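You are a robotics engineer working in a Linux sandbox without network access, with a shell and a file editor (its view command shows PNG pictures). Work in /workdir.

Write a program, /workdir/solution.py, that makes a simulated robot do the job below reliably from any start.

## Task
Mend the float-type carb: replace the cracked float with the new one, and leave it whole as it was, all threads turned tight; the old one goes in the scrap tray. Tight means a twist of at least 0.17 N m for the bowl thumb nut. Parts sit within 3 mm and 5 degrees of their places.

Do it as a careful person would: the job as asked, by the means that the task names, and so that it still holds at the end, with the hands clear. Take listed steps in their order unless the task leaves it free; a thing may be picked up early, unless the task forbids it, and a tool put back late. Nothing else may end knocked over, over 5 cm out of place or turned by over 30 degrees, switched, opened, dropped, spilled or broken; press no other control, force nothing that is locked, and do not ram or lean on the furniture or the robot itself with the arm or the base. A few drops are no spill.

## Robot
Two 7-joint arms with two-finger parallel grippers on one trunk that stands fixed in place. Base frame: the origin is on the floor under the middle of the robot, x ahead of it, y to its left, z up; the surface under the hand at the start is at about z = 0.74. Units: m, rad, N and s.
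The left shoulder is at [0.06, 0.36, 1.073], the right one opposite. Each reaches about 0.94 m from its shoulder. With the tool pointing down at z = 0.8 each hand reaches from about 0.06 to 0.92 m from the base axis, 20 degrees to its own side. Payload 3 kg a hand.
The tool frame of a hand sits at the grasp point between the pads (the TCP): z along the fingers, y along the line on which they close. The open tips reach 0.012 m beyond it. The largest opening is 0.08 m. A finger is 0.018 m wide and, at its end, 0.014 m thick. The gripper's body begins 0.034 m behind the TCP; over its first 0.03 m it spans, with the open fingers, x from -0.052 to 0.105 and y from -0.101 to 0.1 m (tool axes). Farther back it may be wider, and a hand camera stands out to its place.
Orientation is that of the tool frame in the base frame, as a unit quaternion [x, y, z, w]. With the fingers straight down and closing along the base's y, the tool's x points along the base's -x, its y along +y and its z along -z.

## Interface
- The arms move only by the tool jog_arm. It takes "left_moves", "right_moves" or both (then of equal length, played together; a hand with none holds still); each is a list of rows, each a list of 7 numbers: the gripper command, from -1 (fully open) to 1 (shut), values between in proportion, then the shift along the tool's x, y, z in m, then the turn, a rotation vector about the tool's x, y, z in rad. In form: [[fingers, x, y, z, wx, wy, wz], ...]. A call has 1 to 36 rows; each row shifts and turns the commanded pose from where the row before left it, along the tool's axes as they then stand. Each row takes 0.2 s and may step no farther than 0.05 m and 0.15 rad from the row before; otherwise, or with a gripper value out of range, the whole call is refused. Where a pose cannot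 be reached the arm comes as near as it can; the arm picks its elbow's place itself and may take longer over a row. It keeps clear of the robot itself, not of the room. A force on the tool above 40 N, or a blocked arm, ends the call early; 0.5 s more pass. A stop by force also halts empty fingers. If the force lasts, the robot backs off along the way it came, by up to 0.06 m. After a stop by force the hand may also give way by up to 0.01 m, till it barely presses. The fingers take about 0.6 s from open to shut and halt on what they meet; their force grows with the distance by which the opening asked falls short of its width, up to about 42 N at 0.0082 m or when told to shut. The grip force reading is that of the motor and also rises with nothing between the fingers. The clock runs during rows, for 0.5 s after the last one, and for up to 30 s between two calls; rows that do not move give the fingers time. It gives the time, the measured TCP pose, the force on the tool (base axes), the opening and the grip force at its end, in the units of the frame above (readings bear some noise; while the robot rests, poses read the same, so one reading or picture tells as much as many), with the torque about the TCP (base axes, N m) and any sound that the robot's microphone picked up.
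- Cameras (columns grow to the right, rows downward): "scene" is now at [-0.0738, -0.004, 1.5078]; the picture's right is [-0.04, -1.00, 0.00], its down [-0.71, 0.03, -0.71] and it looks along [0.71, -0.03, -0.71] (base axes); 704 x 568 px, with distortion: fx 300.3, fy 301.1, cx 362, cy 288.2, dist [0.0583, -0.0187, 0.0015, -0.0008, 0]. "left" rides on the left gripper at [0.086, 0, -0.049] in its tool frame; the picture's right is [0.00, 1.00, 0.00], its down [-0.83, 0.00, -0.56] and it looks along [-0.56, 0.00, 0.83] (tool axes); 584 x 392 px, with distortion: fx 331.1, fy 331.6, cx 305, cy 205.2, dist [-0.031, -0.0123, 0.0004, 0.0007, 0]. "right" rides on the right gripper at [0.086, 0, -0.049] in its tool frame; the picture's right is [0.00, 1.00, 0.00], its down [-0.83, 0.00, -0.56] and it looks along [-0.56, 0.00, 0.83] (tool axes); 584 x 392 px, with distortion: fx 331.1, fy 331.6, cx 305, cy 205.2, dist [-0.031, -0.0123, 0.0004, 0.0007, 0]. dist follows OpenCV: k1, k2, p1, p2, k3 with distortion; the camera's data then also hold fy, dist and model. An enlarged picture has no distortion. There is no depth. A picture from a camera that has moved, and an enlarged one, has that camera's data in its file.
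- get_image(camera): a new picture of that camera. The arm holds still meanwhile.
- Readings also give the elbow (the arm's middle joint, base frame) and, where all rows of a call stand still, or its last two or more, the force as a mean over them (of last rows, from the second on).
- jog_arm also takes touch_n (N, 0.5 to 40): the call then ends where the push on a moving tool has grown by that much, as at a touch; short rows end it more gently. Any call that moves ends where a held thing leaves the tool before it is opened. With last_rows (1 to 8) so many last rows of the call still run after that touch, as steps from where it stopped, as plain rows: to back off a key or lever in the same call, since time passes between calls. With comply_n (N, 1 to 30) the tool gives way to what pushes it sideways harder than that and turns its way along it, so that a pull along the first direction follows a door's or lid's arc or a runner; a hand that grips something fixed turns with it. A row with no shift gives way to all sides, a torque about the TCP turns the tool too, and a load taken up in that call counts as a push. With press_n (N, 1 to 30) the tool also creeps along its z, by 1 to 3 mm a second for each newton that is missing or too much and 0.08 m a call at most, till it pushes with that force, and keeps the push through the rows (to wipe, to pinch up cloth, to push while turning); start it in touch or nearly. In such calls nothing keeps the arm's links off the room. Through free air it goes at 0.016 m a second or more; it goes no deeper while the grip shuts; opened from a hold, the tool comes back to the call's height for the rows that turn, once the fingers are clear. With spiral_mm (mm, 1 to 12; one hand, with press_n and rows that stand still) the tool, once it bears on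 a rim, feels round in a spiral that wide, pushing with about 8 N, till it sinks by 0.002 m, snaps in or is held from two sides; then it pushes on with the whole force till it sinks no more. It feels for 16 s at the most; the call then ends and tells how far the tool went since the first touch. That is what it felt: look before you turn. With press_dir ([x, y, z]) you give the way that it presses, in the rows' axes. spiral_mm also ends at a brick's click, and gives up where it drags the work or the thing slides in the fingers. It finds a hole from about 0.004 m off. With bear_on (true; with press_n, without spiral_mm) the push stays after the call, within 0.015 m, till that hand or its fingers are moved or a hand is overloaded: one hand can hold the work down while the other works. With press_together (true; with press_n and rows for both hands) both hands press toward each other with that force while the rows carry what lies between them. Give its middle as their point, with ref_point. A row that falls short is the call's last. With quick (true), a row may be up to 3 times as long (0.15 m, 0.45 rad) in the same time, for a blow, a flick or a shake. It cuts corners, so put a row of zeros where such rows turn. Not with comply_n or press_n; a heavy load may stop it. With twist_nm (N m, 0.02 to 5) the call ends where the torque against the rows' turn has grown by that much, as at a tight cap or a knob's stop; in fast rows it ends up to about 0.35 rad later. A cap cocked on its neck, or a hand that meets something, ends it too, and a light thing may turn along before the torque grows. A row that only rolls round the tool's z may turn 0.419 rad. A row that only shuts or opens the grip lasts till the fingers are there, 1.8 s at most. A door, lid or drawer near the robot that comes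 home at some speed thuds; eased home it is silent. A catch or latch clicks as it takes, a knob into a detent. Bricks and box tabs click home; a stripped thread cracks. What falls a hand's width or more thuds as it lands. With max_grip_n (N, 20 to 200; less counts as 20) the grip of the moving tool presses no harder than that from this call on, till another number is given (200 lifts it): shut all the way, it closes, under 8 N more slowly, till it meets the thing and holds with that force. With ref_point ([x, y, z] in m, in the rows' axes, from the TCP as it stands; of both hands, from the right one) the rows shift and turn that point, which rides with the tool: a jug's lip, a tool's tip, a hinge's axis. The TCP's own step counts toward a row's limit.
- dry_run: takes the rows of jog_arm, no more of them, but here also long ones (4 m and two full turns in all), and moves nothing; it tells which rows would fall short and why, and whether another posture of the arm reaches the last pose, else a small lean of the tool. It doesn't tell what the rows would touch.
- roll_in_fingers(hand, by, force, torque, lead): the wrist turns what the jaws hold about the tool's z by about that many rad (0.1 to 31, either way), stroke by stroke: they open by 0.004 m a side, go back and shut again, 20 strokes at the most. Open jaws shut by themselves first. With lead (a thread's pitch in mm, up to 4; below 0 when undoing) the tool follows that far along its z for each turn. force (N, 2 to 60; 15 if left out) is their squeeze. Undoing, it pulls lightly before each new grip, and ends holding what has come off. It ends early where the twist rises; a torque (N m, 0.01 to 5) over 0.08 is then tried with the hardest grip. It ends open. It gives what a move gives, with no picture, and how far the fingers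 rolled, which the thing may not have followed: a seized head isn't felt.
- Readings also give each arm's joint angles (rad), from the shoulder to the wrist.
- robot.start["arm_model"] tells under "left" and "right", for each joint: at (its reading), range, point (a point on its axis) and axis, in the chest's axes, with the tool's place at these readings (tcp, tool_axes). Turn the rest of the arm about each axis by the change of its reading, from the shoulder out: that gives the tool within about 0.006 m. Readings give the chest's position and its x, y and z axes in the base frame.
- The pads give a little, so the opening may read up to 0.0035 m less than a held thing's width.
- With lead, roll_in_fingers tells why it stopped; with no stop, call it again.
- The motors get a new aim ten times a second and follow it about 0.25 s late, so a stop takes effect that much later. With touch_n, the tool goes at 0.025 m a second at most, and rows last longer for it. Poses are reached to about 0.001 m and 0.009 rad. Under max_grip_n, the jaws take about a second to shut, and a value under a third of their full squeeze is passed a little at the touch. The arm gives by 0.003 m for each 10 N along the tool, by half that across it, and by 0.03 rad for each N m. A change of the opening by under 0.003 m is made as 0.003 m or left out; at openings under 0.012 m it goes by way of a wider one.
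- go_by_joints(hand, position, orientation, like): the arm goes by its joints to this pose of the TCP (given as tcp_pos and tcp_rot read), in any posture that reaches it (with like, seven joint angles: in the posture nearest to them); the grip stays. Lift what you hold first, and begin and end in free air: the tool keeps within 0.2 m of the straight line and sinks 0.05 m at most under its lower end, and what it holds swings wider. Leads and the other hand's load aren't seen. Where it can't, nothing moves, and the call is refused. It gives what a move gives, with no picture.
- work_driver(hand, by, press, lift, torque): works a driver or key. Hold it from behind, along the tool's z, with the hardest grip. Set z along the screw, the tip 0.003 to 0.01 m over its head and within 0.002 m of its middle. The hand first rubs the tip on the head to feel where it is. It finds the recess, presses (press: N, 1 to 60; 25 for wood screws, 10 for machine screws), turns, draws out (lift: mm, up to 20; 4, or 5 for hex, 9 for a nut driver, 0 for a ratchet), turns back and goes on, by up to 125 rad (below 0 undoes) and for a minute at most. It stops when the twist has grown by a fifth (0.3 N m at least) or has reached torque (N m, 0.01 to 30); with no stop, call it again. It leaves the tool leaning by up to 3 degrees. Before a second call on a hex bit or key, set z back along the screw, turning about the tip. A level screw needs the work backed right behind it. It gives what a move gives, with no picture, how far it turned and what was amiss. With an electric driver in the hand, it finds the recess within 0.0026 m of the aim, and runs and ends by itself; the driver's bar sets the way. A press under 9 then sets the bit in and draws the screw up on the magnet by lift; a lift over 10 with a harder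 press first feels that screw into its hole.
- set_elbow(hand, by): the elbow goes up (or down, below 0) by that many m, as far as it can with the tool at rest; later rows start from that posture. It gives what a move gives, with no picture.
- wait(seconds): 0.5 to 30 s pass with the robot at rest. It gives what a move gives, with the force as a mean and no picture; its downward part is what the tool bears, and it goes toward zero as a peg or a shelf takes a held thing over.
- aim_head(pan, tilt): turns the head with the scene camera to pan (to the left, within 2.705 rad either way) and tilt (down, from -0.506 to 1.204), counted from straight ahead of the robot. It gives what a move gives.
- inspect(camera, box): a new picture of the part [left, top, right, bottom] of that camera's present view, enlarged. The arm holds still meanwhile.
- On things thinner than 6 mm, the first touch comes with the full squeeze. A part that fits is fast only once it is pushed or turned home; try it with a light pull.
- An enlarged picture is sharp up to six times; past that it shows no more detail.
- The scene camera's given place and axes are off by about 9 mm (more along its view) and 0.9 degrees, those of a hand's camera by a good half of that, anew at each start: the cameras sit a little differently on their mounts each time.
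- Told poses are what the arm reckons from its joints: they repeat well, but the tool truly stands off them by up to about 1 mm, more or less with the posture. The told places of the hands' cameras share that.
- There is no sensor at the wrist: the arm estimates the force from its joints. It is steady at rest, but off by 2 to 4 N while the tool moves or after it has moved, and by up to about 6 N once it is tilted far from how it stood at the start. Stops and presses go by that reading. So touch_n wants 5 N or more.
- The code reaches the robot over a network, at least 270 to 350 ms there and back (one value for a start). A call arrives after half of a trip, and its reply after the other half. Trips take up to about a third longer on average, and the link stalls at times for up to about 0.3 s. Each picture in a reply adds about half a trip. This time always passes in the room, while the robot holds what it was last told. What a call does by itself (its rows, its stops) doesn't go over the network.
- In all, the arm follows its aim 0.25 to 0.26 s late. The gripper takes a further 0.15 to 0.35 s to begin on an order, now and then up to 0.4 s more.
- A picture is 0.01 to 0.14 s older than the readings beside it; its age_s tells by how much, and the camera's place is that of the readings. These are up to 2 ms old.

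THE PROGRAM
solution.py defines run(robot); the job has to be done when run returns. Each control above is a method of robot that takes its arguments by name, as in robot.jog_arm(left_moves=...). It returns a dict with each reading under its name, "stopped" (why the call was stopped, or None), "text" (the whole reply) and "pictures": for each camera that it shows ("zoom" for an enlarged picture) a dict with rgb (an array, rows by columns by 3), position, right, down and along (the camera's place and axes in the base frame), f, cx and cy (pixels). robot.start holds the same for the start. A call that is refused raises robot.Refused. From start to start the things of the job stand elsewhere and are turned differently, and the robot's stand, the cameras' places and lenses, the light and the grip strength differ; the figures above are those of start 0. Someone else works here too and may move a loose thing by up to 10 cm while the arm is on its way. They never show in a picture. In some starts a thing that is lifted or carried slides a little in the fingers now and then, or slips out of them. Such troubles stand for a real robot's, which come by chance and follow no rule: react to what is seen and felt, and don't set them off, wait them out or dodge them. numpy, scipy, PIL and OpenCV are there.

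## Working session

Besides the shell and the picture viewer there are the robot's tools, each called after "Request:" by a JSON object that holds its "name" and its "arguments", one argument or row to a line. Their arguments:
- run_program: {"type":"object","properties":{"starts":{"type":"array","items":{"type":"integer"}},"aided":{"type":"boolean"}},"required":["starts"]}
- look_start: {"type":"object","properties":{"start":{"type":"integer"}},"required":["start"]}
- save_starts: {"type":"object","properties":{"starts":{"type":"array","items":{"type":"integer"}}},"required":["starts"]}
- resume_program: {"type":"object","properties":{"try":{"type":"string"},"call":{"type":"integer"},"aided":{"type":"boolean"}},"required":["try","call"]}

Start 0 reads:
t: 0.0
left_tcp_pos: [0.5848, 0.3114, 1.068]
left_tcp_rot: [0.0, 1.0, 0.0, 0.0]
left_wrist_force: [0.0, 0.0, 0.0]
left_torque: [0.0, 0.0, 0.0]
left_gripper_width: 0.08
left_gripper_force: 0.1
left_joint angles: [0.073, -0.056, 0.019, 2.145, 0.0, 1.054, 0.091]
left_elbow: [0.124, 0.3538, 1.3928]
right_tcp_pos: [0.5584, -0.2758, 1.0319]
right_tcp_rot: [0.0, 1.0, 0.0, 0.001]
right_wrist_force: [0.0, 0.0, 0.0]
right_torque: [0.0, 0.0, 0.0]
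right_gripper_width: 0.08
right_gripper_force: 0.1
right_joint angles: [0.087, -0.08, 0.079, 2.271, 0.007, 0.949, 0.162]
right_elbow: [0.1161, -0.3491, 1.395]
chest position: [-0.0001, 0.0, 1.0731]
chest axes: [[1.0, -0.0002, 0.0], [0.0002, 1.0, 0.0], [0.0, 0.0, 1.0]]
head pan, tilt: [-0.044, 0.787]
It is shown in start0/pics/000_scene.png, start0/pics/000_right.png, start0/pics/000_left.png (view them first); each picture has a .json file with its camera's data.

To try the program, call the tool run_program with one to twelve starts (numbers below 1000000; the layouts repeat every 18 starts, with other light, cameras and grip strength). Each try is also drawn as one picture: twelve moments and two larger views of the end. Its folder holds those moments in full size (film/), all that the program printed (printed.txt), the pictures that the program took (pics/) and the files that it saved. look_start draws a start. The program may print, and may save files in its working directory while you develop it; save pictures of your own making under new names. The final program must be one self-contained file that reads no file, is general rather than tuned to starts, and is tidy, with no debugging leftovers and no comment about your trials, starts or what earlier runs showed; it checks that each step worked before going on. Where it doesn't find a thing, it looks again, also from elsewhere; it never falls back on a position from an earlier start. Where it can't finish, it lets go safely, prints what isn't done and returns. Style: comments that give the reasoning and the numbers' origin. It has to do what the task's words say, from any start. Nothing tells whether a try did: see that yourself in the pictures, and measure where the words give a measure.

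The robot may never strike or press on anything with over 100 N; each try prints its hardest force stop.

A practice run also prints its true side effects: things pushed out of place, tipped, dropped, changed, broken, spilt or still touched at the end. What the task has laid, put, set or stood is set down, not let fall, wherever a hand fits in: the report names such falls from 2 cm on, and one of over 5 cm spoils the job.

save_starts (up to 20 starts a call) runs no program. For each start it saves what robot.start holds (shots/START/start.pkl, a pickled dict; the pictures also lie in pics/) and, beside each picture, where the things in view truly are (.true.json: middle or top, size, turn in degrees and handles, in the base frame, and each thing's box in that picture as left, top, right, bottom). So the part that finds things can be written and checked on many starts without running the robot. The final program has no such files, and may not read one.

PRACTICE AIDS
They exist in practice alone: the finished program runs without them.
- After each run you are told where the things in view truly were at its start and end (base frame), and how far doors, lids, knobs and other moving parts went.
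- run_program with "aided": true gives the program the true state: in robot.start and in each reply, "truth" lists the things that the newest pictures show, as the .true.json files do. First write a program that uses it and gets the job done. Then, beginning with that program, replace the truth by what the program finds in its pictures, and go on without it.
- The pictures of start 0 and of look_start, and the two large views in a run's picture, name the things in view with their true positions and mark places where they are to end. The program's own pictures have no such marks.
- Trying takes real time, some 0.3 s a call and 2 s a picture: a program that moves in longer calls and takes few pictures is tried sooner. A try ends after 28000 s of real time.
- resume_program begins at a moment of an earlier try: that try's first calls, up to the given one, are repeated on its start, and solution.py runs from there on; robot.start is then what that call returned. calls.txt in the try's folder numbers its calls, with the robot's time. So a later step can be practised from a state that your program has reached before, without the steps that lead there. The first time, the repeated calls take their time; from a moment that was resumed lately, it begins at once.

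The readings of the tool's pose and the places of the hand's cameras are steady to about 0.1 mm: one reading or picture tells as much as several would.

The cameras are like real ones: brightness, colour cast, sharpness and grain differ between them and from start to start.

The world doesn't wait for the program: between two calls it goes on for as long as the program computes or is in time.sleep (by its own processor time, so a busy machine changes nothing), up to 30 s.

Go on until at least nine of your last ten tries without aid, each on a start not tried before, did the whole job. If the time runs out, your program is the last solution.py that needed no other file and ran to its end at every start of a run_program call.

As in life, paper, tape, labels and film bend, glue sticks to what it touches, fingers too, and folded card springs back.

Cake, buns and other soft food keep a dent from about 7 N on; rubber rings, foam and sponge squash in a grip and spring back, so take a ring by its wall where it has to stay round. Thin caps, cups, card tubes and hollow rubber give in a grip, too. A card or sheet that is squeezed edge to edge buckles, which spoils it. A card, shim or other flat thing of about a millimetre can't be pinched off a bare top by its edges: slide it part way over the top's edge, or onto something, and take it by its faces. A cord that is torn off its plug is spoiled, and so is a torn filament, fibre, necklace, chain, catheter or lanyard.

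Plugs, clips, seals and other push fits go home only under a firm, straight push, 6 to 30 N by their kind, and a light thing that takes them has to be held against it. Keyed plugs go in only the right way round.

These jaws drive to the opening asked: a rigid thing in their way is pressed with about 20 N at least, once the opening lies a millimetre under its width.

```bash
cd /workdir; ls -laR . | head -50; cat start0/pics/*.json; nproc; free -g; python3 -c "import numpy, scipy, cv2, PIL; print(numpy.__version__, scipy.__version__, cv2.__version__, PIL.__version__)"
```

```text
.:
total 16
drwxr-xr-x  4 agent agent 4096 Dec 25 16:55 .
drwxr-xr-x 22 root  root  4096 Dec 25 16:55 ..
drwxr-xr-x  2 agent agent 4096 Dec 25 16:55 pics
drwxr-xr-x  3 agent agent 4096 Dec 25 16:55 start0

./pics:
total 8
drwxr-xr-x 2 agent agent 4096 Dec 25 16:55 .
drwxr-xr-x 4 agent agent 4096 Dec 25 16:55 ..

./start0:
total 12
drwxr-xr-x 3 agent agent 4096 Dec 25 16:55 .
drwxr-xr-x 4 agent agent 4096 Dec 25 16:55 ..
drwxr-xr-x 2 agent agent 4096 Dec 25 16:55 pics

./start0/pics:
total 1180
drwxr-xr-x 2 agent agent   4096 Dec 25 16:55 .
drwxr-xr-x 3 agent agent   4096 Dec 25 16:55 ..
-rw-r--r-- 1 agent agent    275 Jan  1  1970 000_left.json
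-rw-r--r-- 1 agent agent 356893 Jan  1  1970 000_left.png
-rw-r--r-- 1 agent agent    276 Jan  1  1970 000_right.json
-rw-r--r-- 1 agent agent 253757 Jan  1  1970 000_right.png
-rw-r--r-- 1 agent agent    276 Jan  1  1970 000_scene.json
-rw-r--r-- 1 agent agent 570331 Jan  1  1970 000_scene.png
{"position": [0.5001, 0.3113, 1.1167], "right": [0.0012, 1.0, -0.0006], "down": [0.8272, -0.0007, 0.5619], "along": [0.5619, -0.0012, -0.8272], "f": 331.1, "cx": 305.0, "cy": 205.2, "fy": 331.6, "dist": [-0.031, -0.0123, 0.0004, 0.0007, 0], "model": "radial", "age_s": 0.025}{"position": [0.4723, -0.2756, 1.0809], "right": [0.0014, 1.0, -0.0012], "down": [0.8266, -0.0004, 0.5629], "along": [0.5629, -0.0018, -0.8266], "f": 331.1, "cx": 305.0, "cy": 205.2, "fy": 331.6, "dist": [-0.031, -0.0123, 0.0004, 0.0007, 0], "model": "radial", "age_s": 0.047}{"position": [-0.0738, -0.004, 1.5078], "right": [-0.0446, -0.999, 0.0], "down": [-0.7073, 0.0316, -0.7062], "along": [0.7055, -0.0315, -0.708], "f": 300.3, "cx": 362.0, "cy": 288.2, "fy": 301.1, "dist": [0.0583, -0.0187, 0.0015, -0.0008, 0], "model": "radial", "age_s": 0.03}2
               total        used        free      shared  buff/cache   available
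Mem:               3           0           3           0           0           3
Swap:              0           0           0
2.3.5 1.16.1 4.12.0 12.3.0
```

View /workdir/start0/pics/000_scene.png

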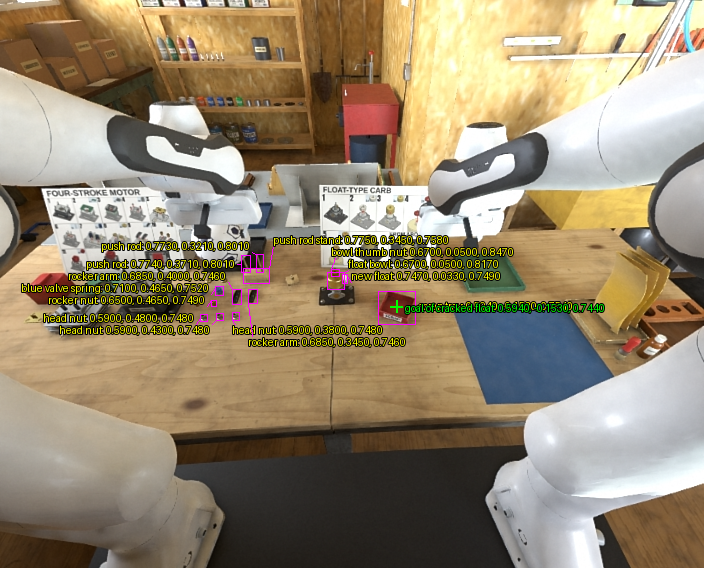

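View /workdir/start0/pics/000_right.png

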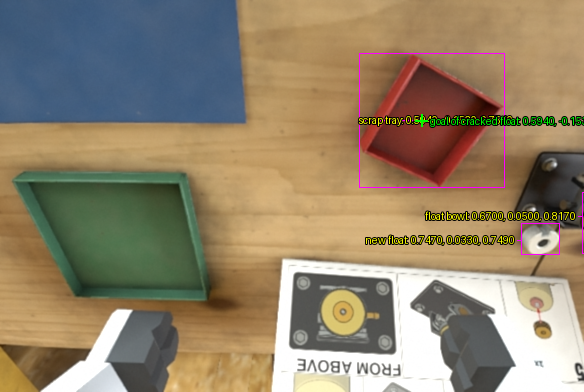

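View /workdir/start0/pics/000_left.png

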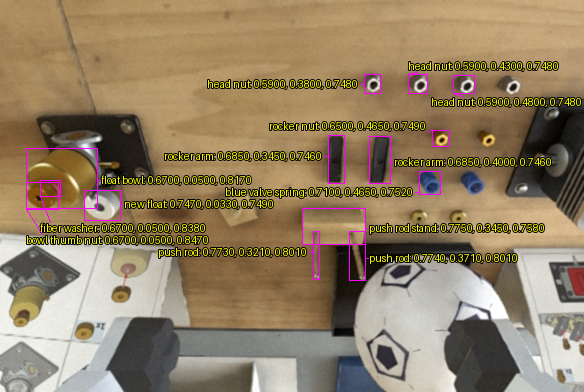

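Request:
{"name": "save_starts", "arguments": {
  "starts": [0,1,2,3,4,5,6,7,8,9,10,11,12,13,14,15,16,17]
}}

```text
shots/0: start.pkl, pics/000_scene.true.json, pics/000_right.true.json, pics/000_left.true.json
shots/1: start.pkl, pics/000_scene.true.json, pics/000_right.true.json, pics/000_left.true.json
shots/2: start.pkl, pics/000_scene.true.json, pics/000_right.true.json, pics/000_left.true.json
shots/3: start.pkl, pics/000_scene.true.json, pics/000_right.true.json, pics/000_left.true.json
shots/4: start.pkl, pics/000_scene.true.json, pics/000_right.true.json, pics/000_left.true.json
shots/5: start.pkl, pics/000_scene.true.json, pics/000_right.true.json, pics/000_left.true.json
shots/6: start.pkl, pics/000_scene.true.json, pics/000_right.true.json, pics/000_left.true.json
shots/7: start.pkl, pics/000_scene.true.json, pics/000_right.true.json, pics/000_left.true.json
shots/8: start.pkl, pics/000_scene.true.json, pics/000_right.true.json, pics/000_left.true.json
shots/9: start.pkl, pics/000_scene.true.json, pics/000_right.true.json, pics/000_left.true.json
shots/10: start.pkl, pics/000_scene.true.json, pics/000_right.true.json, pics/000_left.true.json
shots/11: start.pkl, pics/000_scene.true.json, pics/000_right.true.json, pics/000_left.true.json
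shots/12: start.pkl, pics/000_scene.true.json, pics/000_right.true.json, pics/000_left.true.json
shots/13: start.pkl, pics/000_scene.true.json, pics/000_right.true.json, pics/000_left.true.json
shots/14: start.pkl, pics/000_scene.true.json, pics/000_right.true.json, pics/000_left.true.json
shots/15: start.pkl, pics/000_scene.true.json, pics/000_right.true.json, pics/000_left.true.json
shots/16: start.pkl, pics/000_scene.true.json, pics/000_right.true.json, pics/000_left.true.json
shots/17: start.pkl, pics/000_scene.true.json, pics/000_right.true.json, pics/000_left.true.json
```

```bash
cd /workdir; ls -R shots/0; cat shots/0/pics/000_scene.true.json; echo; cat shots/0/pics/000_left.true.json; python3 -c "
import pickle
d=pickle.load(open('shots/0/start.pkl','rb'))
for k,v in d.items():
    if k=='pictures':
        for c,p in v.items(): print(c,{a:(b if a!='rgb' else b.shape) for a,b in p.items()})
    else: print(k,':',v)
"
```

```text
shots/0:
pics
start.pkl

shots/0/pics:
000_left.json
000_left.png
000_left.true.json
000_right.json
000_right.png
000_right.true.json
000_scene.json
000_scene.png
000_scene.true.json
{"time_s": 0.0, "things": [{"name": "new float", "centre": [0.747, 0.033, 0.749], "size": [0.04, 0.039, 0.019], "yaw": 102.0, "tilt": 0, "foot_top_z": [0.74, 0.759], "box": [342, 274, 347, 283]}, {"name": "float bowl", "centre": [0.67, 0.05, 0.817], "size": [0.054, 0.053, 0.038], "yaw": -90.0, "tilt": 0, "foot_top_z": [0.798, 0.836], "box": [327, 272, 344, 289]}, {"name": "fiber washer", "centre": [0.67, 0.05, 0.838], "size": [0.02, 0.02, 0.004], "yaw": -90.0, "tilt": 0, "foot_top_z": [0.836, 0.84]}, {"name": "bowl thumb nut", "centre": [0.67, 0.05, 0.847], "size": [0.024, 0.024, 0.014], "yaw": -90.0, "tilt": 0, "foot_top_z": [0.84, 0.854], "box": [331, 269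, 339, 276]}, {"name": "scrap tray", "top": [0.594, -0.153, 0.744], "size": [0.092, 0.092], "yaw": -114.0}, {"name": "scrap tray", "centre": [0.594, -0.153, 0.754], "size": [0.1, 0.1, 0.028], "yaw": -114.0, "tilt": 0, "foot_top_z": [0.74, 0.768], "box": [378, 291, 415, 324]}, {"name": "push rod", "centre": [0.773, 0.321, 0.801], "size": [0.006, 0.006, 0.111], "yaw": -90.0, "tilt": 2, "foot_top_z": [0.746, 0.857], "box": [256, 254, 263, 272]}, {"name": "head nut", "centre": [0.59, 0.38, 0.748], "size": [0.017, 0.017, 0.016], "yaw": -90.0, "tilt": 0, "foot_top_z": [0.74, 0.756], "box": [232, 312, 239, 320]}, {"name": "push rod", "centre": [0.774, 0.371, 0.801], "size": [0.006, 0.006, 0.111], "yaw": -90.0, "tilt": 2, "foot_top_z": [0.746, 0.857], "box": [241, 255, 250, 272]}, {"name": "rocker arm", "centre": [0.685, 0.345, 0.746], "size": [0.017, 0.064, 0.012], "yaw": -90.0, "tilt": 0, "foot_top_z": [0.74, 0.752], "box": [248, 289, 257, 303]}, {"name": "head nut", "centre": [0.59, 0.43, 0.748], "size": [0.017, 0.017, 0.016], "yaw": -90.0, "tilt": 0, "foot_top_z": [0.74, 0.756], "box": [216, 313, 223, 320]}, {"name": "rocker arm", "centre": [0.685, 0.4, 0.746], "size": [0.017, 0.064, 0.012], "yaw": -90.0, "tilt": 0, "foot_top_z": [0.74, 0.752], "box": [232, 289, 241, 304]}, {"name": "rocker nut", "centre": [0.65, 0.465, 0.749], "size": [0.013, 0.015, 0.019], "yaw": -90.0, "tilt": 0, "foot_top_z": [0.74, 0.759], "box": [211, 300, 216, 306]}, {"name": "head nut", "centre": [0.59, 0.48, 0.748], "size": [0.017, 0.017, 0.016], "yaw": -90.0, "tilt": 0, "foot_top_z": [0.74, 0.756], "box": [200, 314, 207, 321]}, {"name": "push rod stand", "centre": [0.775, 0.345, 0.758], "size": [0.08, 0.036, 0.036], "yaw": -90.0, "tilt": 0, "foot_top_z": [0.74, 0.776], "box": [243, 268, 269, 283]},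 {"name": "blue valve spring", "centre": [0.71, 0.465, 0.752], "size": [0.02, 0.019, 0.024], "yaw": -90.0, "tilt": 0, "foot_top_z": [0.74, 0.764], "box": [215, 286, 223, 295]}]}
{"time_s": 0.0, "things": [{"name": "new float", "centre": [0.747, 0.033, 0.749], "size": [0.04, 0.039, 0.019], "yaw": 102.0, "tilt": 0, "foot_top_z": [0.74, 0.759], "box": [84, 190, 120, 220]}, {"name": "float bowl", "centre": [0.67, 0.05, 0.817], "size": [0.054, 0.053, 0.038], "yaw": -90.0, "tilt": 0, "foot_top_z": [0.798, 0.836], "box": [26, 148, 97, 208]}, {"name": "fiber washer", "centre": [0.67, 0.05, 0.838], "size": [0.02, 0.02, 0.004], "yaw": -90.0, "tilt": 0, "foot_top_z": [0.836, 0.84], "box": [40, 180, 60, 196]}, {"name": "bowl thumb nut", "centre": [0.67, 0.05, 0.847], "size": [0.024, 0.024, 0.014], "yaw": -90.0, "tilt": 0, "foot_top_z": [0.84, 0.854], "box": [26, 182, 58, 209]}, {"name": "scrap tray", "top": [0.594, -0.153, 0.744], "size": [0.092, 0.092], "yaw": -114.0}, {"name": "scrap tray", "centre": [0.594, -0.153, 0.754], "size": [0.1, 0.1, 0.028], "yaw": -114.0, "tilt": 0, "foot_top_z": [0.74, 0.768]}, {"name": "push rod", "centre": [0.773, 0.321, 0.801], "size": [0.006, 0.006, 0.111], "yaw": -90.0, "tilt": 2, "foot_top_z": [0.746, 0.857], "box": [313, 231, 319, 279]}, {"name": "head nut", "centre": [0.59, 0.38, 0.748], "size": [0.017, 0.017, 0.016], "yaw": -90.0, "tilt": 0, "foot_top_z": [0.74, 0.756], "box": [364, 74, 380, 93]}, {"name": "push rod", "centre": [0.774, 0.371, 0.801], "size": [0.006, 0.006, 0.111], "yaw": -90.0, "tilt": 2, "foot_top_z": [0.746, 0.857], "box": [349, 231, 365, 280]}, {"name": "rocker arm", "centre": [0.685, 0.345, 0.746], "size": [0.017, 0.064, 0.012], "yaw": -90.0, "tilt": 0, "foot_top_z": [0.74, 0.752], "box": [328, 135, 344, 183]}, {"name": "head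 nut", "centre": [0.59, 0.43, 0.748], "size": [0.017, 0.017, 0.016], "yaw": -90.0, "tilt": 0, "foot_top_z": [0.74, 0.756], "box": [408, 74, 427, 93]}, {"name": "rocker arm", "centre": [0.685, 0.4, 0.746], "size": [0.017, 0.064, 0.012], "yaw": -90.0, "tilt": 0, "foot_top_z": [0.74, 0.752], "box": [369, 136, 390, 183]}, {"name": "rocker nut", "centre": [0.65, 0.465, 0.749], "size": [0.013, 0.015, 0.019], "yaw": -90.0, "tilt": 0, "foot_top_z": [0.74, 0.759], "box": [432, 130, 448, 146]}, {"name": "head nut", "centre": [0.59, 0.48, 0.748], "size": [0.017, 0.017, 0.016], "yaw": -90.0, "tilt": 0, "foot_top_z": [0.74, 0.756], "box": [453, 75, 474, 93]}, {"name": "push rod stand", "centre": [0.775, 0.345, 0.758], "size": [0.08, 0.036, 0.036], "yaw": -90.0, "tilt": 0, "foot_top_z": [0.74, 0.776], "box": [302, 208, 365, 244]}, {"name": "blue valve spring", "centre": [0.71, 0.465, 0.752], "size": [0.02, 0.019, 0.024], "yaw": -90.0, "tilt": 0, "foot_top_z": [0.74, 0.764], "box": [419, 171, 440, 194]}]}stopped : None
text : t: 0.0
left_tcp_pos: [0.5848, 0.3114, 1.068]
left_tcp_rot: [0.0, 1.0, 0.0, 0.0]
left_wrist_force: [0.0, 0.0, 0.0]
left_torque: [0.0, 0.0, 0.0]
left_gripper_width: 0.08
left_gripper_force: 0.1
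left_joint angles: [0.073, -0.056, 0.019, 2.145, 0.0, 1.054, 0.091]
left_elbow: [0.124, 0.3538, 1.3928]
right_tcp_pos: [0.5584, -0.2758, 1.0319]
right_tcp_rot: [0.0, 1.0, 0.0, 0.001]
right_wrist_force: [0.0, 0.0, 0.0]
right_torque: [0.0, 0.0, 0.0]
right_gripper_width: 0.08
right_gripper_force: 0.1
right_joint angles: [0.087, -0.08, 0.079, 2.271, 0.007, 0.949, 0.162]
right_elbow: [0.1161, -0.3491, 1.395]
chest position: [-0.0001, 0.0, 1.0731]
chest axes: [[1.0, -0.0002, 0.0], [0.0002, 1.0, 0.0], [0.0, 0.0, 1.0]]
head pan, tilt: [-0.044, 0.787]
t : 0.0
left_tcp_pos : [0.5848, 0.3114, 1.068]
left_tcp_rot : [0.0, 1.0, 0.0, 0.0]
left_wrist_force : [0.0, 0.0, 0.0]
left_torque : [0.0, 0.0, 0.0]
left_gripper_width : 0.08
left_gripper_force : 0.1
left_joint angles : [0.073, -0.056, 0.019, 2.145, 0.0, 1.054, 0.091]
left_elbow : [0.124, 0.3538, 1.3928]
right_tcp_pos : [0.5584, -0.2758, 1.0319]
right_tcp_rot : [0.0, 1.0, 0.0, 0.001]
right_wrist_force : [0.0, 0.0, 0.0]
right_torque : [0.0, 0.0, 0.0]
right_gripper_width : 0.08
right_gripper_force : 0.1
right_joint angles : [0.087, -0.08, 0.079, 2.271, 0.007, 0.949, 0.162]
right_elbow : [0.1161, -0.3491, 1.395]
chest position : [-0.0001, 0.0, 1.0731]
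chest axes : [[1.0, -0.0002, 0.0], [0.0002, 1.0, 0.0], [0.0, 0.0, 1.0]]
head pan, tilt : [-0.044, 0.787]
scene {'position': array([-0.0738, -0.004 ,  1.5078]), 'right': array([-0.0446, -0.999 ,  0.    ]), 'down': array([-0.7073,  0.0316, -0.7062]), 'along': array([ 0.7055, -0.0315, -0.708 ]), 'f': 300.3, 'cx': 362.0, 'cy': 288.2, 'fy': 301.1, 'dist': array([ 0.0583, -0.0187,  0.0015, -0.0008,  0.    ]), 'model': 'radial', 'age_s': 0.03, 'rgb': (568, 704, 3)}
right {'position': array([ 0.4723, -0.2756,  1.0809]), 'right': array([ 0.0014,  1.    , -0.0012]), 'down': array([ 8.266e-01, -4.000e-04,  5.629e-01]), 'along': array([ 0.5629, -0.0018, -0.8266]), 'f': 331.1, 'cx': 305.0, 'cy': 205.2, 'fy': 331.6, 'dist': array([-0.031 , -0.0123,  0.0004,  0.0007,  0.    ]), 'model': 'radial', 'age_s': 0.047, 'rgb': (392, 584, 3)}
left {'position': array([0.5001, 0.3113, 1.1167]), 'right': array([ 1.2e-03,  1.0e+00, -6.0e-04]), 'down': array([ 8.272e-01, -7.000e-04,  5.619e-01]), 'along': array([ 0.5619, -0.0012, -0.8272]), 'f': 331.1, 'cx': 305.0, 'cy': 205.2, 'fy': 331.6, 'dist': array([-0.031 , -0.0123,  0.0004,  0.0007,  0.    ]), 'model': 'radial', 'age_s': 0.025, 'rgb': (392, 584, 3)}
arm_model : {'left': {'at': [0.07278, -0.05655, 0.01937, 2.14431, 0.00087, 1.05366, 0.09111], 'range': [[-2.86234, 2.86234], [-1.72788, 1.72788], [-2.86234, 2.86234], [0.10472, 3.03687], [-2.86234, 2.86234], [-0.57596, 3.12414], [-3.64774, 2.07694]], 'point': [[0.06, 0.36, 0.0], [0.06, 0.36, 0.0], [0.0422, 0.3613, 0.3155], [0.1242, 0.3537, 0.3202], [0.4972, 0.3194, 0.2021], [0.4972, 0.3194, 0.2021], [0.5849, 0.3114, 0.0951]], 'axis': [[0.0, 0.0, -1.0], [0.0727, 0.9974, 0.0], [0.0564, -0.0041, -0.9984], [0.092, 0.9958, 0.0011], [-0.8656, 0.0794, 0.4943], [0.0916, 0.9958, 0.0004], [-0.0001, -0.0003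, 1.0]], 'slides': [False, False, False, False, False, False, False], 'tcp': [0.5849, 0.3114, -0.0049], 'tool_axes': [[-1.0, 0.0006, -0.0001], [0.0006, 1.0, 0.0003], [0.0001, 0.0003, -1.0]]}, 'right': {'at': [0.08744, -0.08098, 0.07924, 2.27102, 0.00698, 0.95016, 0.16301], 'range': [[-2.86234, 2.86234], [-1.72788, 1.72788], [-2.86234, 2.86234], [0.10472, 3.03687], [-2.86234, 2.86234], [-0.57596, 3.12414], [-3.64774, 2.07694]], 'point': [[0.06, -0.36, 0.0], [0.06, -0.36, 0.0], [0.0345, -0.3622, 0.315], [0.1156, -0.3486, 0.3216], [0.4714, -0.2898, 0.1658], [0.4714, -0.2898, 0.1658], [0.5583, -0.2757, 0.0589]], 'axis': [[0.0, 0.0, 1.0], [-0.0874, 0.9962, 0.0], [-0.0805, -0.0071, 0.9967], [-0.1656, 0.9862, -0.0064], [0.8035, 0.1312, -0.5807], [-0.1616, 0.9869, -0.0007], [0.0012, -0.0005, -1.0]], 'slides': [False, False, False, False, False, False, False], 'tcp': [0.5584, -0.2757, -0.0411], 'tool_axes': [[-1.0, 0.0006, -0.0012], [0.0006, 1.0, -0.0005], [0.0012, -0.0005, -1.0]]}}
```

```bash
cd /workdir; python3 -c "
import json,glob,pickle
for s in range(18):
    seen={}
    for c in ['scene','left','right']:
        for t in json.load(open(f'shots/{s}/pics/000_{c}.true.json'))['things']:
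            if 'centre' in t: seen.setdefault(t['name'],t)
    d=pickle.load(open(f'shots/{s}/start.pkl','rb'))
    print(s, d['left_tcp_pos'], d['right_tcp_pos'], d['head pan, tilt'], d['chest position'])
    for n in seen:
        if n in ('new float','float bowl','scrap tray','cracked float', 'bowl thumb nut'):
            t=seen[n]; print('    ',n,t['centre'],t['size'],t['yaw'],t['tilt'],t['foot_top_z'])
    print('     others:',[n for n in seen if n not in ('new float','float bowl','scrap tray')])
"
python3 -c "
from PIL import Image
ims=[Image.open(f'/workdir/shots/{s}/pics/000_scene.png') for s in range(18)]
for k in range(3):
    W=Image.new('RGB',(704*3,568*2))
    for i in range(6): W.paste(ims[k*6+i].resize((704,568)),((i%3)*704,(i//3)*568))
    W.save(f'/workdir/pics/m{k}.png')
print([i.size for i in ims])
"
```

```text
0 [0.5848, 0.3114, 1.068] [0.5584, -0.2758, 1.0319] [-0.044, 0.787] [-0.0001, 0.0, 1.0731]
     new float [0.747, 0.033, 0.749] [0.04, 0.039, 0.019] 102.0 0 [0.74, 0.759]
     float bowl [0.67, 0.05, 0.817] [0.054, 0.053, 0.038] -90.0 0 [0.798, 0.836]
     bowl thumb nut [0.67, 0.05, 0.847] [0.024, 0.024, 0.014] -90.0 0 [0.84, 0.854]
     scrap tray [0.594, -0.153, 0.754] [0.1, 0.1, 0.028] -114.0 0 [0.74, 0.768]
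     others: ['fiber washer', 'bowl thumb nut', 'push rod', 'head nut', 'rocker arm', 'rocker nut', 'push rod stand', 'blue valve spring']
1 [0.5106, 0.1993, 1.1206] [0.4926, -0.2432, 1.0888] [-0.195, 0.86] [-0.0003, -0.0002, 1.0731]
     new float [0.672, -0.096, 0.749] [0.04, 0.039, 0.019] 111.0 0 [0.74, 0.759]
     float bowl [0.67, 0.0, 0.817] [0.054, 0.053, 0.038] -90.0 0 [0.798, 0.836]
     bowl thumb nut [0.67, 0.0, 0.847] [0.024, 0.024, 0.014] -90.0 0 [0.84, 0.854]
     scrap tray [0.564, -0.109, 0.754] [0.1, 0.1, 0.028] -80.0 0 [0.74, 0.768]
     others: ['fiber washer', 'bowl thumb nut', 'head nut', 'washer peg', 'push rod', 'rocker arm', 'rocker nut']
2 [0.633, 0.1902, 1.0671] [0.538, -0.3147, 1.094] [-0.197, 0.798] [-0.0, 0.0, 1.0731]
     new float [0.626, -0.032, 0.749] [0.04, 0.039, 0.019] 176.0 0 [0.74, 0.759]
     float bowl [0.72, 0.0, 0.817] [0.054, 0.053, 0.038] -90.0 0 [0.798, 0.836]
     bowl thumb nut [0.72, 0.0, 0.847] [0.024, 0.024, 0.014] -90.0 0 [0.84, 0.854]
     others: ['fiber washer', 'bowl thumb nut', 'push rod', 'head nut', 'rocker arm', 'washer peg', 'push rod stand', 'rocker nut', 'blue valve spring']
3 [0.5677, 0.1805, 1.1304] [0.5591, -0.2458, 1.0781] [-0.073, 0.733] [0.0001, 0.0001, 1.073]
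     new float [0.676, -0.009, 0.749] [0.04, 0.039, 0.019] -5.0 0 [0.74, 0.759]
     float bowl [0.77, 0.0, 0.817] [0.054, 0.053, 0.038] -90.0 0 [0.798, 0.836]
     bowl thumb nut [0.77, 0.0, 0.847] [0.024, 0.024, 0.014] -90.0 0 [0.84, 0.854]
     scrap tray [0.778, -0.173, 0.754] [0.1, 0.1, 0.028] -74.0 0 [0.74, 0.768]
     others: ['fiber washer', 'bowl thumb nut', 'head nut']
4 [0.6308, 0.2277, 1.0752] [0.5452, -0.2946, 1.1057] [-0.127, 0.817] [-0.0001, 0.0001, 1.073]
     new float [0.748, 0.096, 0.749] [0.04, 0.039, 0.019] -28.0 0 [0.74, 0.759]
     float bowl [0.67, 0.0, 0.817] [0.054, 0.053, 0.038] -90.0 0 [0.798, 0.836]
     bowl thumb nut [0.67, 0.0, 0.847] [0.024, 0.024, 0.014] -90.0 0 [0.84, 0.854]
     others: ['fiber washer', 'bowl thumb nut', 'push rod', 'washer peg', 'rocker arm', 'head nut', 'push rod stand', 'rocker nut', 'soccer ball', 'blue valve spring']
5 [0.543, 0.108, 1.0994] [0.5686, -0.2853, 1.1342] [-0.019, 0.78] [-0.0001, -0.0, 1.073]
     new float [0.74, 0.115, 0.749] [0.04, 0.039, 0.019] -72.0 0 [0.74, 0.759]
     float bowl [0.67, -0.1, 0.817] [0.054, 0.053, 0.038] -90.0 0 [0.798, 0.836]
     bowl thumb nut [0.67, -0.1, 0.847] [0.024, 0.024, 0.014] -90.0 0 [0.84, 0.854]
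     scrap tray [0.709, -0.216, 0.754] [0.1, 0.1, 0.028] -76.0 0 [0.74, 0.768]
     others: ['fiber washer', 'bowl thumb nut', 'head nut', 'push rod', 'rocker arm', 'rocker nut', 'push rod stand', 'washer peg']
6 [0.4944, 0.2062, 1.0304] [0.5817, -0.1994, 1.0545] [-0.086, 0.785] [0.0001, -0.0001, 1.0733]
     new float [0.608, 0.034, 0.749] [0.04, 0.039, 0.019] 30.0 0 [0.74, 0.759]
     float bowl [0.72, 0.05, 0.817] [0.054, 0.053, 0.038] -90.0 0 [0.798, 0.836]
     bowl thumb nut [0.72, 0.05, 0.847] [0.024, 0.024, 0.014] -90.0 0 [0.84, 0.854]
     scrap tray [0.733, -0.093, 0.754] [0.1, 0.1, 0.028] -123.0 0 [0.74, 0.768]
     others: ['fiber washer', 'bowl thumb nut', 'head nut', 'rocker arm', 'washer peg', 'push rod', 'rocker nut', 'carburetor leaflet']
7 [0.5519, 0.167, 1.0459] [0.5476, -0.3632, 1.1022] [-0.143, 0.826] [-0.0001, -0.0001, 1.073]
     new float [0.489, 0.056, 0.749] [0.04, 0.039, 0.019] 130.0 0 [0.74, 0.759]
     float bowl [0.67, -0.05, 0.817] [0.054, 0.053, 0.038] -90.0 0 [0.798, 0.836]
     bowl thumb nut [0.67, -0.05, 0.847] [0.024, 0.024, 0.014] -90.0 0 [0.84, 0.854]
     scrap tray [0.628, -0.277, 0.754] [0.1, 0.1, 0.028] -116.0 0 [0.74, 0.768]
     others: ['fiber washer', 'bowl thumb nut', 'head nut', 'washer peg', 'push rod', 'rocker arm', 'rocker nut', 'push rod stand']
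8 [0.5588, 0.2422, 1.1106] [0.5932, -0.3116, 1.0402] [-0.044, 0.799] [-0.0, 0.0001, 1.073]
     new float [0.681, 0.205, 0.749] [0.04, 0.039, 0.019] -74.0 0 [0.74, 0.759]
     float bowl [0.67, 0.0, 0.817] [0.054, 0.053, 0.038] -90.0 0 [0.798, 0.836]
     bowl thumb nut [0.67, 0.0, 0.847] [0.024, 0.024, 0.014] -90.0 0 [0.84, 0.854]
     scrap tray [0.671, -0.195, 0.754] [0.1, 0.1, 0.028] -96.0 0 [0.74, 0.768]
     others: ['fiber washer', 'bowl thumb nut', 'head nut', 'push rod', 'rocker arm', 'rocker nut', 'washer peg', 'push rod stand']
9 [0.6138, 0.3046, 1.1078] [0.6174, -0.2292, 1.1379] [-0.23, 0.749] [-0.0, 0.0001, 1.073]
     new float [0.665, 0.086, 0.749] [0.04, 0.039, 0.019] -70.0 0 [0.74, 0.759]
     float bowl [0.77, 0.0, 0.817] [0.054, 0.053, 0.038] -90.0 0 [0.798, 0.836]
     bowl thumb nut [0.77, 0.0, 0.847] [0.024, 0.024, 0.014] -90.0 0 [0.84, 0.854]
     scrap tray [0.699, -0.177, 0.754] [0.1, 0.1, 0.028] -119.0 0 [0.74, 0.768]
     others: ['fiber washer', 'bowl thumb nut', 'head nut', 'rocker nut', 'push rod', 'rocker arm', 'washer peg']
10 [0.5371, 0.3095, 1.0554] [0.6226, -0.2344, 1.0957] [0.003, 0.799] [-0.0, 0.0, 1.0731]
     new float [0.549, 0.151, 0.749] [0.04, 0.039, 0.019] 35.0 0 [0.74, 0.759]
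     float bowl [0.67, 0.05, 0.817] [0.054, 0.053, 0.038] -90.0 0 [0.798, 0.836]
     bowl thumb nut [0.67, 0.05, 0.847] [0.024, 0.024, 0.014] -90.0 0 [0.84, 0.854]
     others: ['fiber washer', 'bowl thumb nut', 'head nut', 'rocker arm', 'push rod', 'rocker nut', 'washer peg', 'blue valve spring']
11 [0.5043, 0.2778, 1.0473] [0.5091, -0.1179, 1.1104] [0.044, 0.771] [-0.0, 0.0, 1.0728]
     new float [0.612, 0.065, 0.749] [0.04, 0.039, 0.019] -114.0 0 [0.74, 0.759]
     float bowl [0.72, 0.1, 0.817] [0.054, 0.053, 0.038] -90.0 0 [0.798, 0.836]
     bowl thumb nut [0.72, 0.1, 0.847] [0.024, 0.024, 0.014] -90.0 0 [0.84, 0.854]
     scrap tray [0.743, -0.102, 0.754] [0.1, 0.1, 0.028] -120.0 0 [0.74, 0.768]
     others: ['fiber washer', 'bowl thumb nut', 'head nut', 'washer peg', 'rocker arm', 'push rod', 'rocker nut']
12 [0.6408, 0.255, 1.0691] [0.5656, -0.2249, 1.0787] [-0.024, 0.77] [0.0001, -0.0002, 1.0729]
     new float [0.603, 0.186, 0.749] [0.04, 0.039, 0.019] 14.0 0 [0.74, 0.759]
     float bowl [0.67, 0.0, 0.817] [0.054, 0.053, 0.038] -90.0 0 [0.798, 0.836]
     bowl thumb nut [0.67, 0.0, 0.847] [0.024, 0.024, 0.014] -90.0 0 [0.84, 0.854]
     scrap tray [0.664, -0.238, 0.754] [0.1, 0.1, 0.028] -76.0 0 [0.74, 0.768]
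     others: ['fiber washer', 'bowl thumb nut', 'push rod', 'rocker arm', 'head nut', 'push rod stand', 'washer peg', 'rocker nut', 'blue valve spring']
13 [0.5762, 0.3775, 1.097] [0.5397, -0.1479, 1.1317] [0.145, 0.796] [0.0, 0.0, 1.0732]
     new float [0.643, 0.101, 0.749] [0.04, 0.039, 0.019] 76.0 0 [0.74, 0.759]
     float bowl [0.72, 0.1, 0.817] [0.054, 0.053, 0.038] -90.0 0 [0.798, 0.836]
     bowl thumb nut [0.72, 0.1, 0.847] [0.024, 0.024, 0.014] -90.0 0 [0.84, 0.854]
     others: ['fiber washer', 'bowl thumb nut', 'head nut', 'washer peg', 'push rod', 'rocker arm', 'rocker nut']
14 [0.5968, 0.2569, 1.0329] [0.5822, -0.3165, 1.0801] [-0.126, 0.782] [-0.0001, -0.0, 1.0729]
     new float [0.709, 0.176, 0.749] [0.04, 0.039, 0.019] -85.0 0 [0.74, 0.759]
     float bowl [0.67, -0.05, 0.817] [0.054, 0.053, 0.038] -90.0 0 [0.798, 0.836]
     bowl thumb nut [0.67, -0.05, 0.847] [0.024, 0.024, 0.014] -90.0 0 [0.84, 0.854]
     others: ['fiber washer', 'bowl thumb nut', 'head nut', 'push rod', 'rocker arm', 'rocker nut', 'blue valve spring', 'push rod stand']
15 [0.5928, 0.2273, 1.037] [0.5924, -0.2772, 1.0481] [-0.155, 0.812] [-0.0, 0.0001, 1.0731]
     new float [0.544, 0.015, 0.749] [0.04, 0.039, 0.019] -25.0 0 [0.74, 0.759]
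     float bowl [0.67, 0.0, 0.817] [0.054, 0.053, 0.038] -90.0 0 [0.798, 0.836]
     bowl thumb nut [0.67, 0.0, 0.847] [0.024, 0.024, 0.014] -90.0 0 [0.84, 0.854]
     scrap tray [0.705, -0.159, 0.754] [0.1, 0.1, 0.028] -76.0 0 [0.74, 0.768]
     others: ['fiber washer', 'bowl thumb nut', 'push rod', 'head nut', 'rocker arm', 'push rod stand', 'rocker nut', 'washer peg']
16 [0.5836, 0.3396, 1.1053] [0.4783, -0.1926, 1.1199] [-0.141, 0.829] [0.0, -0.0001, 1.073]
     new float [0.57, 0.175, 0.749] [0.04, 0.039, 0.019] 123.0 0 [0.74, 0.759]
     float bowl [0.72, 0.05, 0.817] [0.054, 0.053, 0.038] -90.0 0 [0.798, 0.836]
     bowl thumb nut [0.72, 0.05, 0.847] [0.024, 0.024, 0.014] -90.0 0 [0.84, 0.854]
     others: ['fiber washer', 'bowl thumb nut', 'head nut', 'push rod', 'rocker arm', 'rocker nut', 'blue valve spring']
17 [0.6479, 0.1207, 1.1188] [0.4445, -0.268, 1.1186] [-0.253, 0.771] [0.0002, -0.0001, 1.073]
     new float [0.646, -0.01, 0.749] [0.04, 0.039, 0.019] -156.0 0 [0.74, 0.759]
     float bowl [0.72, -0.05, 0.817] [0.054, 0.053, 0.038] -90.0 0 [0.798, 0.836]
     bowl thumb nut [0.72, -0.05, 0.847] [0.024, 0.024, 0.014] -90.0 0 [0.84, 0.854]
     others: ['fiber washer', 'bowl thumb nut', 'push rod', 'washer peg', 'head nut', 'rocker arm', 'push rod stand', 'rocker nut']
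[(704, 568), (704, 568), (704, 568), (704, 568), (704, 568), (704, 568), (704, 568), (704, 568), (704, 568), (704, 568), (704, 568), (704, 568), (704, 568), (704, 568), (704, 568), (704, 568), (704, 568), (704, 568)]
```

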